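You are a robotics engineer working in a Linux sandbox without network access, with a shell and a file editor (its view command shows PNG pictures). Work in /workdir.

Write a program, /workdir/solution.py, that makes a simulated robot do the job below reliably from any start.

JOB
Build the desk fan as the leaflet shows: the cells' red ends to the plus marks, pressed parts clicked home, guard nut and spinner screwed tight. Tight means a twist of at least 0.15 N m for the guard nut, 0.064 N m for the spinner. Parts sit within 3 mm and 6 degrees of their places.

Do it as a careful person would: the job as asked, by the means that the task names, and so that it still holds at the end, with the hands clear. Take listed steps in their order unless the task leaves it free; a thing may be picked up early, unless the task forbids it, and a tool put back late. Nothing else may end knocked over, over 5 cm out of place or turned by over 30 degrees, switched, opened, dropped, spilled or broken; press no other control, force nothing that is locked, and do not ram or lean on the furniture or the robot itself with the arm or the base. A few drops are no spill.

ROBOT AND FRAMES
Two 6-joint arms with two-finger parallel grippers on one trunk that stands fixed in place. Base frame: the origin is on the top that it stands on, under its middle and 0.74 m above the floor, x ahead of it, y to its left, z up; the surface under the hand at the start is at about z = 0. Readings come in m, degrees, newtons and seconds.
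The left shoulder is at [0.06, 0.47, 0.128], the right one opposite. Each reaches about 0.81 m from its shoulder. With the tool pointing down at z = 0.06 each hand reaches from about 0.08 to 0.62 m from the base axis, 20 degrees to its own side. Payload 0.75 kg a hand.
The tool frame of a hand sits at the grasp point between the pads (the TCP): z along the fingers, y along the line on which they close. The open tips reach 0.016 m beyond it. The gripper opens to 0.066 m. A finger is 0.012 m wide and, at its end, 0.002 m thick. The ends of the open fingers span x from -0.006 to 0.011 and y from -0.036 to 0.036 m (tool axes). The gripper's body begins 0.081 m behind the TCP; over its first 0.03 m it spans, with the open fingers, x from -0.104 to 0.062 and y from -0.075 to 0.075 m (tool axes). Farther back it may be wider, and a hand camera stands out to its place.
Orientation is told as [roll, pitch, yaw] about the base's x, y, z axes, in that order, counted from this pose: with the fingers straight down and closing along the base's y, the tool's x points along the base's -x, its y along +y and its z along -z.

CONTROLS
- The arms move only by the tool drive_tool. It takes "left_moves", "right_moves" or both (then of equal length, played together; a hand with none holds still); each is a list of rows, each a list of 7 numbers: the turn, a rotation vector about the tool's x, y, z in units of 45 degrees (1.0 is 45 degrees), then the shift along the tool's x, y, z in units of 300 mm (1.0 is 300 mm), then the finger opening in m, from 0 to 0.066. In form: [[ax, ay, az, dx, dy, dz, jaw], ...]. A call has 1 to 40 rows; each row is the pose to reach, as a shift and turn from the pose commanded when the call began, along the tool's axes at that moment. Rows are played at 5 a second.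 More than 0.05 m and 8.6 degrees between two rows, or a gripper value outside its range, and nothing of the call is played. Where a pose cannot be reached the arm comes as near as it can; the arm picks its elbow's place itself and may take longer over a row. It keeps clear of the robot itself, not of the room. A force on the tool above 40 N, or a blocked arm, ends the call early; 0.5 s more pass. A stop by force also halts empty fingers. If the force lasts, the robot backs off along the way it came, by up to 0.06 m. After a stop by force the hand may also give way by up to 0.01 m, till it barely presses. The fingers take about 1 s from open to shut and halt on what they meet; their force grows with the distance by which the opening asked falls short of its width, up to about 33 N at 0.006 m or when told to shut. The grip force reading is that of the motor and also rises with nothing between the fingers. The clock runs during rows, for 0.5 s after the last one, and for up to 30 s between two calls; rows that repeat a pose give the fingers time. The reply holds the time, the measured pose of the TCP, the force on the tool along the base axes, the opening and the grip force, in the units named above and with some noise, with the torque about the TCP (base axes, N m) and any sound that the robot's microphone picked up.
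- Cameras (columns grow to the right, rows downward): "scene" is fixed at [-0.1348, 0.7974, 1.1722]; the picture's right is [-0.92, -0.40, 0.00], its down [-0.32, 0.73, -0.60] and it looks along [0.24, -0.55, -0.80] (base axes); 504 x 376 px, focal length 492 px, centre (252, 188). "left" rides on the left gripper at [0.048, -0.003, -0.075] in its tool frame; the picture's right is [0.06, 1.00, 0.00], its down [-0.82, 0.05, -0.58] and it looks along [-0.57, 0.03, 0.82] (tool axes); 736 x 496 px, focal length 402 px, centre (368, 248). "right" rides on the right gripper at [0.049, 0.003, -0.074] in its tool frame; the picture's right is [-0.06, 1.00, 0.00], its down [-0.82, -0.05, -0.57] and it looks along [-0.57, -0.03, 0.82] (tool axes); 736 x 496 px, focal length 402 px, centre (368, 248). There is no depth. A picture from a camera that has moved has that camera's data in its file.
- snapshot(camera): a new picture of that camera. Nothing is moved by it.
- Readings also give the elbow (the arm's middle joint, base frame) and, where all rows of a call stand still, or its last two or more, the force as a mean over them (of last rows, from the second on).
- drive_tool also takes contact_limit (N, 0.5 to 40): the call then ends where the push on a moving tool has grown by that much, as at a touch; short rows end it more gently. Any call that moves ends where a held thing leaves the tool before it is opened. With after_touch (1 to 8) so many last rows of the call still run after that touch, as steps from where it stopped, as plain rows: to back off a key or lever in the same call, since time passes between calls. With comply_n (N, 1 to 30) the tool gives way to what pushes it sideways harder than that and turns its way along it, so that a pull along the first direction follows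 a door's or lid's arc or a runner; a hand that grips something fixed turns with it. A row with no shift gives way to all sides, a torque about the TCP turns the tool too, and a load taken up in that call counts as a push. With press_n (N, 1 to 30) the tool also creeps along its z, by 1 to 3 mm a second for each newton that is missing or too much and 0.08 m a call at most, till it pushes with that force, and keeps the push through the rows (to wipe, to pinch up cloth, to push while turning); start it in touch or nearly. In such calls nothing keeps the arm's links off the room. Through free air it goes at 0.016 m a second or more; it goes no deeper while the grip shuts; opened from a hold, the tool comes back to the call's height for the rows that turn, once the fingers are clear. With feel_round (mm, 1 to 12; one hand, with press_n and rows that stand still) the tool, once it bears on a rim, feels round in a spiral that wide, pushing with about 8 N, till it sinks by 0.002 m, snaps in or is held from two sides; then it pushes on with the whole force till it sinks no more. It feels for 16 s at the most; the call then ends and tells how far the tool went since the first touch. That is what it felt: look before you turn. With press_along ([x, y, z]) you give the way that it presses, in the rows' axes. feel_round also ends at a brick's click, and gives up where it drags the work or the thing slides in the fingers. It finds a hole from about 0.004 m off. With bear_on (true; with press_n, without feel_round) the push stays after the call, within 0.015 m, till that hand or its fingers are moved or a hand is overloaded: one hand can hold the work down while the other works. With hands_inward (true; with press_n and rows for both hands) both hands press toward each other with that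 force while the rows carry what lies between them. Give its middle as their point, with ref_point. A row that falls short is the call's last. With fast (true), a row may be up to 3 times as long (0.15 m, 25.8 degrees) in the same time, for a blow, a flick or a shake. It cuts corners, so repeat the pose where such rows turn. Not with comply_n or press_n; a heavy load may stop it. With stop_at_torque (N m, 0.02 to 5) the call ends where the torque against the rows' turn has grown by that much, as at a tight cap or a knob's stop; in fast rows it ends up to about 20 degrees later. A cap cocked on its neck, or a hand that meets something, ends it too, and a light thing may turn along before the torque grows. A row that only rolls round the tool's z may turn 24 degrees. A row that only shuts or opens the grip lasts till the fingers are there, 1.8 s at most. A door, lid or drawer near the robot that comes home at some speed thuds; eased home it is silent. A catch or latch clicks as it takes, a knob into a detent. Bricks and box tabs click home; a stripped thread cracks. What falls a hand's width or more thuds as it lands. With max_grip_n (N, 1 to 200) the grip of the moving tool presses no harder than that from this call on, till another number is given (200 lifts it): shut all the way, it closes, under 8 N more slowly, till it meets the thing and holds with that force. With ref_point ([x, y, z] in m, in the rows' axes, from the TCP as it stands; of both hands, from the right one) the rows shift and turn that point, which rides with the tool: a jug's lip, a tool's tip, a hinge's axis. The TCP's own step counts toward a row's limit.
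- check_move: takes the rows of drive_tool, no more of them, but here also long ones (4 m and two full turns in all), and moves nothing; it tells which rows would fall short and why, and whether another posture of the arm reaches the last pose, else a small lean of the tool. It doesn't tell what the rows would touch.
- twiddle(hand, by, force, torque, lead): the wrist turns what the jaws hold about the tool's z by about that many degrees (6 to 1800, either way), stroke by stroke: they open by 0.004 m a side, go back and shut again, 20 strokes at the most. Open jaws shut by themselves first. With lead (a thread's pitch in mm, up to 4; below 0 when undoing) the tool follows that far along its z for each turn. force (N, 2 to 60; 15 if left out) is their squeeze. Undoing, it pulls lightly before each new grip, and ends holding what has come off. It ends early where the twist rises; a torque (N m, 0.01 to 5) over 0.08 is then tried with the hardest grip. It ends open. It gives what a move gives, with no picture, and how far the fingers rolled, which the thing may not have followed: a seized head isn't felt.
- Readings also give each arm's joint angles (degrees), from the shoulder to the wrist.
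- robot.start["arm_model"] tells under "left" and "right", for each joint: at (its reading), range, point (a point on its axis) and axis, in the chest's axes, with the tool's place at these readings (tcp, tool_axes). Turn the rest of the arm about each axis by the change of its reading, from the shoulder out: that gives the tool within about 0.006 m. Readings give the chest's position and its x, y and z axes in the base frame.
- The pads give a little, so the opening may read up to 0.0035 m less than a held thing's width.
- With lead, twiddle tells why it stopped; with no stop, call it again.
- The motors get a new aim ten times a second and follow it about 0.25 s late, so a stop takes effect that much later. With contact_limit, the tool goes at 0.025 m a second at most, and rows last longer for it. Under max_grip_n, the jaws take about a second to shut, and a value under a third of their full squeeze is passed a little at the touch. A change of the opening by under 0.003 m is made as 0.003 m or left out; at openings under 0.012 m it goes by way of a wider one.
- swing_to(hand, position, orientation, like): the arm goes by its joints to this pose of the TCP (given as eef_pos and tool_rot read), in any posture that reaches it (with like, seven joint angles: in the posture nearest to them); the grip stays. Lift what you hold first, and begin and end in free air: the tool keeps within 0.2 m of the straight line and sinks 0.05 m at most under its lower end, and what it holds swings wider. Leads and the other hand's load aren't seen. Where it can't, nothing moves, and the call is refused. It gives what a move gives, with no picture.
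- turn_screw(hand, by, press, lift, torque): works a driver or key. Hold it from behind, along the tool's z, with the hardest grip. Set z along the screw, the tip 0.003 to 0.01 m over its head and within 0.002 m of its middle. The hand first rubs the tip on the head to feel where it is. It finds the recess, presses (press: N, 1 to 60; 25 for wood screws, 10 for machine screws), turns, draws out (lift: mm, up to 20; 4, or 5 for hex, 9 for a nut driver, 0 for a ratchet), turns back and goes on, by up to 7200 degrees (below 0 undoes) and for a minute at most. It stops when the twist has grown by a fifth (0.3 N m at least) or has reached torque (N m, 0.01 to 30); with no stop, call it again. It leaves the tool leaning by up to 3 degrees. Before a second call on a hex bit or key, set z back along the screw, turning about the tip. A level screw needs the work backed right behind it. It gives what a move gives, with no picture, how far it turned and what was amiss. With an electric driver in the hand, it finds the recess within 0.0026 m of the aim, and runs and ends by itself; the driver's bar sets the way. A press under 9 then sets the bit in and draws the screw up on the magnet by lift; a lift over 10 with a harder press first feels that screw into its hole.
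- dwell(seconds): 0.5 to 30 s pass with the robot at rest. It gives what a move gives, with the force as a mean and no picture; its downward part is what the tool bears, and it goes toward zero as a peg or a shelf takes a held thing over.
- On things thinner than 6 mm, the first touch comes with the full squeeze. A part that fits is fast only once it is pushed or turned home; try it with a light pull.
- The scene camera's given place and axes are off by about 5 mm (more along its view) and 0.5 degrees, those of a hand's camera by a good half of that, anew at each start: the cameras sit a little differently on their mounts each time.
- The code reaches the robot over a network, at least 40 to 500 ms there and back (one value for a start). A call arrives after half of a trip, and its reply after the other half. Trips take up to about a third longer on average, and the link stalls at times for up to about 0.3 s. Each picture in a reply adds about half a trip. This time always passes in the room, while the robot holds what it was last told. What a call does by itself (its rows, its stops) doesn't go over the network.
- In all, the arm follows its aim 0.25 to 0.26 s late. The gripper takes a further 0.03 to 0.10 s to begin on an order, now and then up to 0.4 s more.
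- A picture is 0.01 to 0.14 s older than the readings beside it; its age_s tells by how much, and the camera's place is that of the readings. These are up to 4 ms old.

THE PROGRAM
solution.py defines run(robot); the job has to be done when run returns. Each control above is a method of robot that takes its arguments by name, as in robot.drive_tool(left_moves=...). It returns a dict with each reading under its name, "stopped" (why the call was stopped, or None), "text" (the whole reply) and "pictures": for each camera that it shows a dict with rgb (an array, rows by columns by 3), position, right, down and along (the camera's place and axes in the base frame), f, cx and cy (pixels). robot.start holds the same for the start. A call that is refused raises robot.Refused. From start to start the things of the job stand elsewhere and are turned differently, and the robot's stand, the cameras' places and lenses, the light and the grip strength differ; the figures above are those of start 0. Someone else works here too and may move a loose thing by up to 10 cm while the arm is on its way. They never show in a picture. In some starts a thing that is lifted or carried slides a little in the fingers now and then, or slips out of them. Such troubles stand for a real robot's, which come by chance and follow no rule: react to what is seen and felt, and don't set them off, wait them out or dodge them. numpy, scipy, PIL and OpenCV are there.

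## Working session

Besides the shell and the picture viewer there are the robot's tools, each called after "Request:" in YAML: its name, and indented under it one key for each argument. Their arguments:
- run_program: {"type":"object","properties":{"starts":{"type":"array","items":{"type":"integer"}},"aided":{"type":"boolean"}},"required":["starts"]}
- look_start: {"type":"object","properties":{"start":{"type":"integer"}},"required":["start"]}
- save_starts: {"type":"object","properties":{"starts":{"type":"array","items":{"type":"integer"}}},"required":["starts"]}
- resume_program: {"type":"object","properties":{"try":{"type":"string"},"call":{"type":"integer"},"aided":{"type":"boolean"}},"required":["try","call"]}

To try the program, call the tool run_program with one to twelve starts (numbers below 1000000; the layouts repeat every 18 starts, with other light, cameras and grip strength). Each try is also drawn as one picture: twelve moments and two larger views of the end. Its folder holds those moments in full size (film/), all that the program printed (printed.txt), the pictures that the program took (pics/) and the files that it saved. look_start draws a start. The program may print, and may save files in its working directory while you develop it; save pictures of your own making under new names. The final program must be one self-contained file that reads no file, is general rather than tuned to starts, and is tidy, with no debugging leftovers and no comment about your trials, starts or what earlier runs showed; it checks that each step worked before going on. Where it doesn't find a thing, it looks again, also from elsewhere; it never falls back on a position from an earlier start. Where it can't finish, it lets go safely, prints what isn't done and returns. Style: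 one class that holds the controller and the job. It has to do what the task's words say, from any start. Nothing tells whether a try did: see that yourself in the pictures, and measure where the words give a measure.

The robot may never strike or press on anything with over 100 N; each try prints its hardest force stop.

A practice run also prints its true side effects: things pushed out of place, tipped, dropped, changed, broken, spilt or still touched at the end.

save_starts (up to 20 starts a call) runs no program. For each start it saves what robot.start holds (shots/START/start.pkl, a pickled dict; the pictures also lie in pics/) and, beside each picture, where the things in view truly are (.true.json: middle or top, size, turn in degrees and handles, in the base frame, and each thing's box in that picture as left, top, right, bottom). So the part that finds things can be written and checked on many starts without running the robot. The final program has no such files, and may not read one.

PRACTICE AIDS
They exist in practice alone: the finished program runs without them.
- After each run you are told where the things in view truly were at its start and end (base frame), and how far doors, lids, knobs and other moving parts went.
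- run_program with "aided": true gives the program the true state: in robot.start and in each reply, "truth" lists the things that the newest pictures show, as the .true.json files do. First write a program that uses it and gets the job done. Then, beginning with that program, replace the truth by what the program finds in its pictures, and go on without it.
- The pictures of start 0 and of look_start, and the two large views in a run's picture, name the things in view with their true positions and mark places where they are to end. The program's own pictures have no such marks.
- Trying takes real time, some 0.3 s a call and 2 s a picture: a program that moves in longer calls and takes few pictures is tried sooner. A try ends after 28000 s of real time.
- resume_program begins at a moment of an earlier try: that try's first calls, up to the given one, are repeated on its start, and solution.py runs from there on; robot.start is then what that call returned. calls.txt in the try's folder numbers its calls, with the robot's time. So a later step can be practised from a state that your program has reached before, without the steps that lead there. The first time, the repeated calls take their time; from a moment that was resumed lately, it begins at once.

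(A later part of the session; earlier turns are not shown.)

```bash
cd /workdir; ls; ls src dev runs; wc -l src/* dev/*.py
```

```text
dev
pics
runs
shots
solution.py
src
start0
dev:
calib.pkl
crop.py
footposes.pkl
m1.png
m2.png
models.py
mont.py
pfit.py
probe_lib.py
t1.py
t2.py
t3.py
t4.py
t5.py
t6.py
t7.py
vis.py

runs:
002_start0
003_start2
003_start4
004_start4
005_start2
005_start3

src:
10_geometry.py
20_solids.py
40_vision.py
   95 src/10_geometry.py
  139 src/20_solids.py
  234 src/40_vision.py
    6 dev/crop.py
   73 dev/models.py
   15 dev/mont.py
   58 dev/pfit.py
   65 dev/probe_lib.py
   14 dev/t1.py
   10 dev/t2.py
   28 dev/t3.py
   10 dev/t4.py
   12 dev/t5.py
   28 dev/t6.py
   13 dev/t7.py
   44 dev/vis.py
  844 total
```

```bash
cd /workdir; cat src/10_geometry.py src/20_solids.py src/40_vision.py
```

```text
"""Builds the desk fan with two arms, guided by the hand cameras.

Lengths are in mm and angles in degrees, unless a name says otherwise. A pose is a 4 x 4 matrix.
"""
from types import SimpleNamespace

import cv2
import numpy as np
from scipy.spatial import ConvexHull
from scipy.spatial.transform import Rotation

# ---------------------------------------------------------------- poses

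UP = np.array([0.0, 0.0, 1.0])


def pose(rot=None, at=(0, 0, 0)):
    out = np.eye(4)
    if rot is not None:
        out[:3, :3] = rot
    out[:3, 3] = at
    return out


def shift(x=0.0, y=0.0, z=0.0):
    return pose(at=(x, y, z))


def spin(vector):
    """The turn given by a rotation vector."""
    return pose(cv2.Rodrigues(np.radians(np.asarray(vector, float)))[0])


def rot_x(angle):
    return spin((angle, 0, 0))


def rot_y(angle):
    return spin((0, angle, 0))


def rot_z(angle):
    return spin((0, 0, angle))


def inverse(t):
    return pose(t[:3, :3].T, -t[:3, :3].T @ t[:3, 3])


def carry(t, points):
    return np.asarray(points, float) @ t[:3, :3].T + t[:3, 3]


def turn_of(t):
    return np.degrees(Rotation.from_matrix(t[:3, :3]).as_rotvec())


def twist_of(t):
    """A pose as six numbers: its shift and its rotation vector."""
    return np.r_[t[:3, 3], turn_of(t)]


def from_twist(six):
    return pose(spin(six[3:])[:3, :3], six[:3])


def yaw_of(t):
    return np.degrees(np.arctan2(t[1, 0] - t[0, 1], t[0, 0] + t[1, 1]))


def bearing(vector):
    return np.degrees(np.arctan2(vector[1], vector[0]))


def tilt_of(t):
    return np.degrees(np.arccos(np.clip(t[2, 2], -1, 1)))


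def wrap(angle, period=360.0):
    return (angle + period / 2) % period - period / 2


def unit(vectors):
    vectors = np.asarray(vectors, float)
    return vectors / np.maximum(np.linalg.norm(vectors, axis=-1, keepdims=True), 1e-9)


def ramp(value, zero, one):
    return np.clip((value - zero) / (one - zero), 0, 1)


def norm(vector):
    return float(np.linalg.norm(vector))


# ---------------------------------------------------------------- solids
# A shape holds what a camera can see of a thing (edge samples, limbs of round faces) and what
# hides other things (convex hulls, tubes). An edge sample is a row of: point, tangent, the normals
# of the two faces that meet there, 1 if it shows as a crease, and the colour.

ANY, PALE, DARK, BLUE, RED, TEAL, ORANGE, MAT = range(8)
SAMPLE_STEP = 1.0


def shape(*pieces, edges=(), limbs=(), hulls=(), tubes=()):
    def stack(own, name, width):
        return np.vstack([np.reshape(own, (-1, width))] + [getattr(p, name) for p in pieces])
    return SimpleNamespace(edges=stack(edges, "edges", 14), limbs=stack(limbs, "limbs", 7),
                           tubes=stack(tubes, "tubes", 6),
                           hulls=list(hulls) + [h for p in pieces for h in p.hulls])


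def placed(piece, t):
    """The piece at another pose. Round faces and tubes only stand a pose that keeps z."""
    edges, limbs, tubes = piece.edges.copy(), piece.limbs.copy(), piece.tubes.copy()
    edges[:, :3] = carry(t, edges[:, :3])
    edges[:, 3:12] = (edges[:, 3:12].reshape(-1, 3) @ t[:3, :3].T).reshape(-1, 9)
    for rows, heights in ((limbs, [3, 5]), (tubes, [4, 5])):
        rows[:, :2] = rows[:, :2] @ t[:2, :2].T + t[:2, 3]
        rows[:, heights] += t[2, 3]
    return shape(edges=edges, limbs=limbs, tubes=tubes, hulls=[h @ inverse(t) for h in piece.hulls])


def repeated(piece, count):
    return shape(*[placed(piece, rot_z(360 * k / count)) for k in range(count)])


def line(start, end, normal_a=UP, normal_b=UP, colour=PALE, crease=True):
    start, end = np.array(start, float), np.array(end, float)
    count = max(1, int(norm(end - start) / SAMPLE_STEP))
    along = (np.arange(count)[:, None] + 0.5) / count
    rest = np.r_[unit(end - start), unit(normal_a), unit(normal_b), crease, colour]
    return shape(edges=np.c_[start + along * (end - start), np.tile(rest, (count, 1))])


def rectangle(x0, x1, y0, y1, z):
    return [(x0, y0, z), (x1, y0, z), (x1, y1, z), (x0, y1, z)]


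def outline(corners, colour=ANY):
    """The border of a flat mark that faces up."""
    return shape(*[line(a, b, colour=colour) for a, b in zip(corners, corners[1:] + corners[:1])])


def opening(x0, x1, y0, y1, z, slope=90.0, above=0.0):
    """The rim of a rectangular hole whose walls fall at `slope` below it and at `above` over it."""
    corners = np.array(rectangle(x0, x1, y0, y1, z), float)
    sides = []
    for a, b in zip(corners, np.roll(corners, -1, 0)):
        inward = np.cross(UP, unit(b - a))
        upper, lower = (UP * np.cos(s) + inward * np.sin(s) for s in np.radians([above, slope]))
        sides.append(line(a, b, upper, lower))
    return shape(*sides)


def solid(points, colour=PALE, seen=True, hides=True):
    """The convex hull of the points."""
    hull = ConvexHull(np.array(points, float))
    sides = []
    for face, (corners, others) in enumerate(zip(hull.simplices, hull.neighbors)):
        for k, other in enumerate(others):
            a, b = hull.equations[face, :3], hull.equations[other, :3]
            if seen and other > face and a @ b < 0.9999:
                sides.append(line(*hull.points[np.delete(corners, k)], a, b, colour, a @ b < 0.88))
    planes = np.unique(np.round(hull.equations, 4), axis=0)
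    return shape(*sides, hulls=[planes] if hides else [])


def box(x0, x1, y0, y1, z0, z1, **look):
    return solid(rectangle(x0, x1, y0, y1, z0) + rectangle(x0, x1, y0, y1, z1), **look)


def lathe(profile, colour=PALE, hides=True):
    """A body of revolution about z. The (radius, z) profile runs up its outside."""
    profile = np.array(profile, float)
    steps = unit(np.diff(profile, axis=0))
    normals = np.c_[steps[:, 1], -steps[:, 0]]
    rings, limbs, tubes = [], [], []
    for (radius, z), a, b in zip(profile[1:-1], normals[:-1], normals[1:]):
        angle = np.linspace(0, 2 * np.pi, max(8, int(2 * np.pi * radius / SAMPLE_STEP)), endpoint=False)
        c, s, one = np.cos(angle), np.sin(angle), np.ones_like(angle)
        rings.append(np.c_[radius * c, radius * s, z * one, -s, c, 0 * one, a[0] * c, a[0] * s, a[1] * one,
                           b[0] * c, b[0] * s, b[1] * one, (a @ b < 0.88) * one, colour * one])
    bore = profile[:, 0].min()
    for low, high, normal in zip(profile[:-1], profile[1:], normals):
        if normal[0] > 0.3:
            limbs.append([0, 0, *low, *high, colour])
            if hides:
                tubes.append([0, 0, bore, min(low[0], high[0]), low[1], high[1]])
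    return shape(edges=np.vstack(rings), limbs=limbs, tubes=tubes)


def limb_samples(limbs, eye):
    """Edge samples along the lines where the round faces turn away from the eye."""
    rows = [np.zeros((0, 14))]
    for x, y, r0, z0, r1, z1, colour in limbs:
        length = np.hypot(r1 - r0, z1 - z0)
        outward, upward = (z1 - z0) / length, (r0 - r1) / length
        cosine = (r0 - upward * (eye[2] - z0) / outward) / max(np.hypot(eye[0] - x, eye[1] - y), 1e-6)
        if abs(cosine) >= 1 or length < SAMPLE_STEP:
            continue
        along = ((np.arange(int(length / SAMPLE_STEP)) + 0.5) / int(length / SAMPLE_STEP))[:, None]
        for sign in (-1, 1):
            angle = np.arctan2(eye[1] - y, eye[0] - x) + sign * np.arccos(cosine)
            radial = np.array([np.cos(angle), np.sin(angle), 0])
            low, high = (x, y, z0) + r0 * radial, (x, y, z1) + r1 * radial
            normal, toward = outward * radial + upward * UP, 0.01 * unit(eye - low)
            rest = np.r_[unit(high - low), normal + toward, normal - toward, 0, colour]
            rows.append(np.c_[low + along * (high - low), np.tile(rest, (len(along), 1))])
    return np.vstack(rows)


def hidden(piece, points, eye, grow=-0.15):
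    """Which of the points the piece, grown by a margin, hides from the eye."""
    rays = eye - points
    covered = np.zeros(len(points), bool)
    for planes in piece.hulls:
        start = points @ planes[:, :3].T + planes[:, 3] - grow
        rate = rays @ planes[:, :3].T
        cross = -start / np.where(np.abs(rate) < 1e-9, 1e-9, rate)
        enter = np.where(rate <= -1e-9, cross, 0).max(1)
        leave = np.where(rate > -1e-9, cross, 1).min(1)
        covered |= np.maximum(enter, 0) < np.minimum(leave, 1)
    rise = np.where(np.abs(rays[:, 2]) < 1e-9, 1e-9, rays[:, 2])
    flat = np.maximum((rays[:, :2] ** 2).sum(1), 1e-9)
    for x, y, inner, outer, z0, z1 in piece.tubes:
        ends = np.clip(np.sort([(z0 - grow - points[:, 2]) / rise, (z1 + grow - points[:, 2]) / rise], 0), 0, 1)
        start = points[:, :2] - (x, y)
        nearest = np.clip(-(start * rays[:, :2]).sum(1) / flat, *ends)
        first, last, least = (np.hypot(*(start + t[:, None] * rays[:, :2]).T) for t in (*ends, nearest))
        covered |= (ends[0] < ends[1]) & (least < outer + grow) & (np.maximum(first, last) > inner - grow)
    return covered


# ---------------------------------------------------------------- pictures
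# A view is a picture with its lens and the pose of its camera (x right, y down, z along).
# A body is a shape with a pose; `free` says whether a fit may move it.

def body(piece, t, free=True, seen=True, grow=-0.15):
    return SimpleNamespace(shape=piece, pose=t, free=free, seen=seen, grow=grow)


def make_view(picture):
    axes = np.column_stack([picture["right"], picture["down"], picture["along"]])
    camera = pose(Rotation.from_matrix(axes).as_matrix(), 1000 * np.asarray(picture["position"]))
    image = cv2.GaussianBlur(np.asarray(picture["rgb"], np.float32), (0, 0), 0.6)
    return SimpleNamespace(image=image, focal=picture["f"], pose=camera, read=camera.copy(), free=True, mask=None,
                           centre=np.array([picture["cx"], picture["cy"]]) - 0.5, responses={})


def colour_scores(rgb):
    """How well each colour class, along a new last axis, suits the pixels: 0 to 1."""
    r, g, b = (np.log(rgb[..., k] + 12.0) for k in range(3))
    top = rgb.max(-1)
    green = np.minimum(g - r, 1.6 * (g - b) + 0.04)
    spread = np.maximum(np.maximum(r, g), b) - np.minimum(np.minimum(r, g), b)
    plain = ramp(spread, 0.42, 0.25) * ramp(green, 0.22, 0.10)
    return np.stack([np.ones_like(top),
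                     plain * ramp(top, 35, 60),
                     plain * ramp(top, 150, 100),
                     ramp(b - g, 0.15, 0.3) * ramp(b - r, 0.25, 0.45),
                     ramp(r - g, 0.4, 0.65) * ramp(g - b, 0.4, 0.25),
                     ramp(b - r, 0.2, 0.4) * ramp(np.abs(b - g - 0.03), 0.22, 0.12),
                     ramp(r - g, 0.12, 0.3) * ramp(g - b, 0.2, 0.4),
                     ramp(green, 0.10, 0.22)], -1)


def project(view, points):
    local = carry(inverse(view.pose), points)
    return view.focal * local[..., :2] / np.maximum(local[..., 2:], 1.0) + view.centre


def cast(view, pixels, z=0.0):
    """Where the rays through the pixels meet the level z."""
    pixels = np.asarray(pixels, float)
    rays = np.concatenate([(pixels - view.centre) / view.focal, np.ones_like(pixels[..., :1])], -1)
    rays = rays @ view.pose[:3, :3].T
    return view.pose[:3, 3] + rays * ((z - view.pose[2, 3]) / np.minimum(rays[..., 2:], -0.05))


def visible_edges(view, item, others, most=500, border=3):
    """The body's edge samples that the view should show, with where they lie in the picture."""
    to_camera = inverse(view.pose) @ item.pose
    eye = inverse(to_camera)[:3, 3]
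    rows = np.vstack([item.shape.edges, limb_samples(item.shape.limbs, eye)])
    sight = unit(eye - rows[:, :3])
    facing = np.c_[(rows[:, 6:9] * sight).sum(1), (rows[:, 9:12] * sight).sum(1)]
    contour = (facing[:, 0] > 0) != (facing[:, 1] > 0)
    local = carry(to_camera, rows[:, :3])
    pixels = view.focal * local[:, :2] / np.maximum(local[:, 2:], 1.0) + view.centre
    size = np.array(view.image.shape[1::-1])
    keep = contour | ((facing.min(1) > 0.08) & (rows[:, 12] > 0))
    keep &= (local[:, 2] > 15) & (pixels > border).all(1) & (pixels < size - 1 - border).all(1)
    keep &= np.abs((rows[:, 3:6] * sight).sum(1)) < 0.96
    index = np.flatnonzero(keep)
    if view.mask is not None and border >= 0:
        index = index[view.mask[pixels[index, 1].astype(int), pixels[index, 0].astype(int)] == 0]
    if len(index) > 2 * most:
        index = index[np.linspace(0, len(index) - 1, 2 * most).astype(int)]
    index = index[~hidden(item.shape, rows[index, :3] + 0.3 * sight[index], eye)]
    for other in others:
        if other is not item and len(index):
            to_other = inverse(other.pose) @ item.pose
            points = carry(to_other, rows[index, :3] + 0.3 * sight[index])
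            index = index[~hidden(other.shape, points, carry(to_other, eye), other.grow)]
    if len(index) > most:
        index = index[np.linspace(0, len(index) - 1, most).astype(int)]
    rows, local = rows[index], local[index]
    across = np.cross(local, rows[:, 3:6] @ to_camera[:3, :3].T)
    outward = ((rows[:, 6:9] + rows[:, 9:12]) @ to_camera[:3, :3].T * across).sum(1)
    normals = unit(across[:, :2]) * np.where(outward < 0, -1, 1)[:, None]
    return SimpleNamespace(points=rows[:, :3], pixels=pixels[index], normals=normals, contour=contour[index],
                           colours=rows[:, 13].astype(int), index=index)


def edge_candidates(view, samples, reach, best=4):
    """For each sample the steps in colour near it: their offsets along its normal and their worth."""
    step = 0.5 if reach <= 6 else 1.0
    side = int(round(2 / step))
    offsets = np.arange(-reach - 3, reach + 3.01, step)
    tangents = samples.normals[:, ::-1] * (1, -1)
    grid = (samples.pixels[:, None] + offsets[:, None] * samples.normals[:, None]).astype(np.float32)
    strip = sum(cv2.remap(view.image, grid + (k * tangents[:, None]).astype(np.float32), None, cv2.INTER_LINEAR,
                          borderMode=cv2.BORDER_REPLICATE) for k in (-2, -1, 0, 1, 2)) / 5
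    gap = int(round(1 / step))
    before, after = np.roll(strip, gap, 1), np.roll(strip, -gap, 1)
    slope = np.linalg.norm(after - before, axis=2)
    strength = slope / np.sqrt((before + after).mean(2) / 200 + 0.25)
    left, right = np.roll(slope, 1, 1), np.roll(slope, -1, 1)
    peak = (slope > left) & (slope >= right) & (np.abs(offsets) <= reach)
    fine = offsets + step * 0.5 * (left - right) / np.minimum(left + right - 2 * slope, -1e-6)
    suits = np.take_along_axis(colour_scores(strip), samples.colours[:, None, None], 2)[..., 0]
    inside, outside = np.roll(suits, side, 1), np.roll(suits, -side, 1)
    plain = (samples.colours == ANY)[:, None]
    fitting = np.where(samples.contour[:, None] & ~plain, inside * (1 - 0.5 * outside), 0.6 * inside * outside)
    worth = peak * fitting * ramp(strength, 4, 10) * (0.3 + 0.7 * ramp(strength, 8, 45))
    order = np.argsort(-worth, axis=1)[:, :best]
    return np.take_along_axis(np.where(peak, fine, 0), order, 1), np.take_along_axis(worth, order, 1)


def measure(view, item, others, reach, most=500):
    samples = visible_edges(view, item, others, most)
    if len(samples.points) < 4:
        return None
    offsets, samples.worth = edge_candidates(view, samples, reach)
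    samples.targets = (samples.pixels * samples.normals).sum(1)[:, None] + offsets
    samples.view, samples.body = view, item
    return samples


def misfit(samples, blur):
    """Each sample's distance in pixels to the edge it most likely belongs to, and its weight."""
    pixels = project(samples.view, carry(samples.body.pose, samples.points))
    gaps = samples.targets - (pixels * samples.normals).sum(1)[:, None]
    likely = samples.worth * np.exp(-0.5 * (gaps / blur) ** 2)
    sharp = likely ** 2
    return (sharp * gaps).sum(1) / (sharp.sum(1) + 1e-12), likely.max(1) / (likely.max(1) + 0.25)


def sensitivities(samples):
    """How the samples move in the picture with small twists of their body and of the camera."""
    view = samples.view
    to_camera = inverse(view.pose) @ samples.body.pose
    local = carry(to_camera, samples.points)
    depth = local[:, 2:]
    pull = view.focal / depth * np.c_[samples.normals, -(samples.normals * local[:, :2]).sum(1) / depth[:, 0]]
    own = pull @ to_camera[:3, :3]
    return (np.c_[own, np.radians(np.cross(samples.points, own))],
            -np.c_[pull, np.radians(np.cross(local, pull))])


def tie(first, second, expected, sigmas, about=None):
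    """A belief that `second`, seen from `first` (None: the base), has the expected pose.

    The six sigmas hold in the frame `about`, which is given in the axes of `second`."""
    return SimpleNamespace(first=first, second=second, expected=expected, sigmas=np.asarray(sigmas, float),
                           about=np.eye(4) if about is None else about)


def adjoint(t):
    """Carries a small twist from the frame t to the frame in which t is given."""
    rot = t[:3, :3]
    return np.block([[rot, np.radians(np.cross(t[:3, 3], rot.T).T)], [np.zeros((3, 3)), rot]])


def fit(pairs, ties, others=(), reaches=(12, 6, 3), most=500):
    """Moves the free views and bodies until the edges of each (view, body) pair match the picture.

    Each pair's quality, the share of its samples that lie on an edge, comes back in a list."""
    nodes = [n for pair in pairs for n in pair] + [n for t in ties for n in (t.first, t.second) if n is not None]
    free = list({id(n): n for n in nodes if n.free}.values())
    slot = {id(n): slice(6 * k, 6 * k + 6) for k, n in enumerate(free)}
    others = list({id(b): b for b in [b for _, b in pairs] + list(others)}.values())
    found = []
    for reach in reaches:
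        found = [measure(view, item, others, reach, most) for view, item in pairs]
        for blur in np.maximum(reach * np.array([0.7, 0.55, 0.4, 0.3, 0.24, 0.2]), 0.6):
            matrix, vector = 1e-4 * np.eye(6 * len(free)), np.zeros(6 * len(free))
            terms = []
            for samples in filter(None, found):
                gaps, weights = misfit(samples, blur)
                scale = np.sqrt(weights) / (1.0 + 1.5 * blur)
                terms.append((gaps, scale, zip((samples.body, samples.view), sensitivities(samples))))
            for t in ties:
                between = (t.second.pose if t.first is None else inverse(t.first.pose) @ t.second.pose) @ t.about
                slopes = ((t.second, adjoint(inverse(t.about))), (t.first, -adjoint(inverse(between))))
                terms.append((-twist_of(inverse(t.expected @ t.about) @ between), 1 / t.sigmas, slopes))
            for gaps, scale, slopes in terms:
                rows = np.zeros((len(gaps), len(vector)))
                for node, slope in slopes:
                    if id(node) in slot:
                        rows[:, slot[id(node)]] += slope * scale[:, None]
                matrix += rows.T @ rows
                vector += rows.T @ (gaps * scale)
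            change = np.linalg.solve(matrix, vector)
            for node in free:
                node.pose = node.pose @ from_twist(change[slot[id(node)]])
    for node in free:
        node.doubt = np.linalg.inv(matrix)[slot[id(node)], slot[id(node)]]
    return [quality(samples) for samples in found]


def quality(samples):
    if samples is None:
        return SimpleNamespace(share=0.0, outline=0.0, count=0)
    weights = misfit(samples, 1.0)[1] > 0.3
    return SimpleNamespace(share=weights.mean(), count=len(weights),
                           outline=(weights & samples.contour).sum() / max(samples.contour.sum(), 1))


def edge_responses(view, colour, scale):
    """A coarse map, for each of 16 directions, of where that colour ends toward that direction."""
    if (colour, scale) not in view.responses:
        small = cv2.resize(view.image, None, fx=1 / scale, fy=1 / scale, interpolation=cv2.INTER_AREA)
        level = colour_scores(small)[..., colour].astype(np.float32)
        if colour == PALE:
            level = level * (0.4 + 0.6 * small.mean(2) / 200)
        slopes = [cv2.Sobel(level, cv2.CV_32F, *order) / 4 for order in ((1, 0), (0, 1))]
        size, heading = np.hypot(*slopes), np.arctan2(-slopes[1], -slopes[0])
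        size = ramp(size, 0.04, 0.35)
        if view.mask is not None:
            size = size * (cv2.resize(view.mask, small.shape[1::-1], interpolation=cv2.INTER_AREA) == 0)
        maps = [size * np.maximum(np.cos(heading - k * np.pi / 8), 0) ** 6 for k in range(16)]
        view.responses[colour, scale] = np.stack([
            cv2.GaussianBlur(cv2.dilate(m.astype(np.float32), np.ones((3, 3))), (0, 0), 0.8) for m in maps])
    return view.responses[colour, scale]


def best_shift(view, item, others, reach, scale=2, most=120):
    """The shift in pixels that lays the body's contours best on the picture, and how well."""
    samples = visible_edges(view, item, others, 4 * most)
    index = np.flatnonzero(samples.contour & (samples.colours != ANY))
    if len(index) < 12:
        return np.zeros(2), 0.0
    index = index[np.linspace(0, len(index) - 1, min(most, len(index))).astype(int)]
    span = int(np.ceil(reach / scale))
    total = np.zeros((2 * span + 1, 2 * span + 1), np.float32)
    for k in index:
        heading = int(np.round(np.arctan2(*samples.normals[k, ::-1]) * 8 / np.pi)) % 16
        level = edge_responses(view, samples.colours[k], scale)[heading]
        x, y = ((samples.pixels[k] + 0.5) / scale).astype(int)
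        x0, y0 = max(x - span, 0), max(y - span, 0)
        patch = level[y0:y + span + 1, x0:x + span + 1]
        total[y0 - y + span:, x0 - x + span:][:patch.shape[0], :patch.shape[1]] += patch
    row, column = np.unravel_index(total.argmax(), total.shape)
    return (np.array([column, row]) - span) * float(scale), float(total.max()) / len(index)
```

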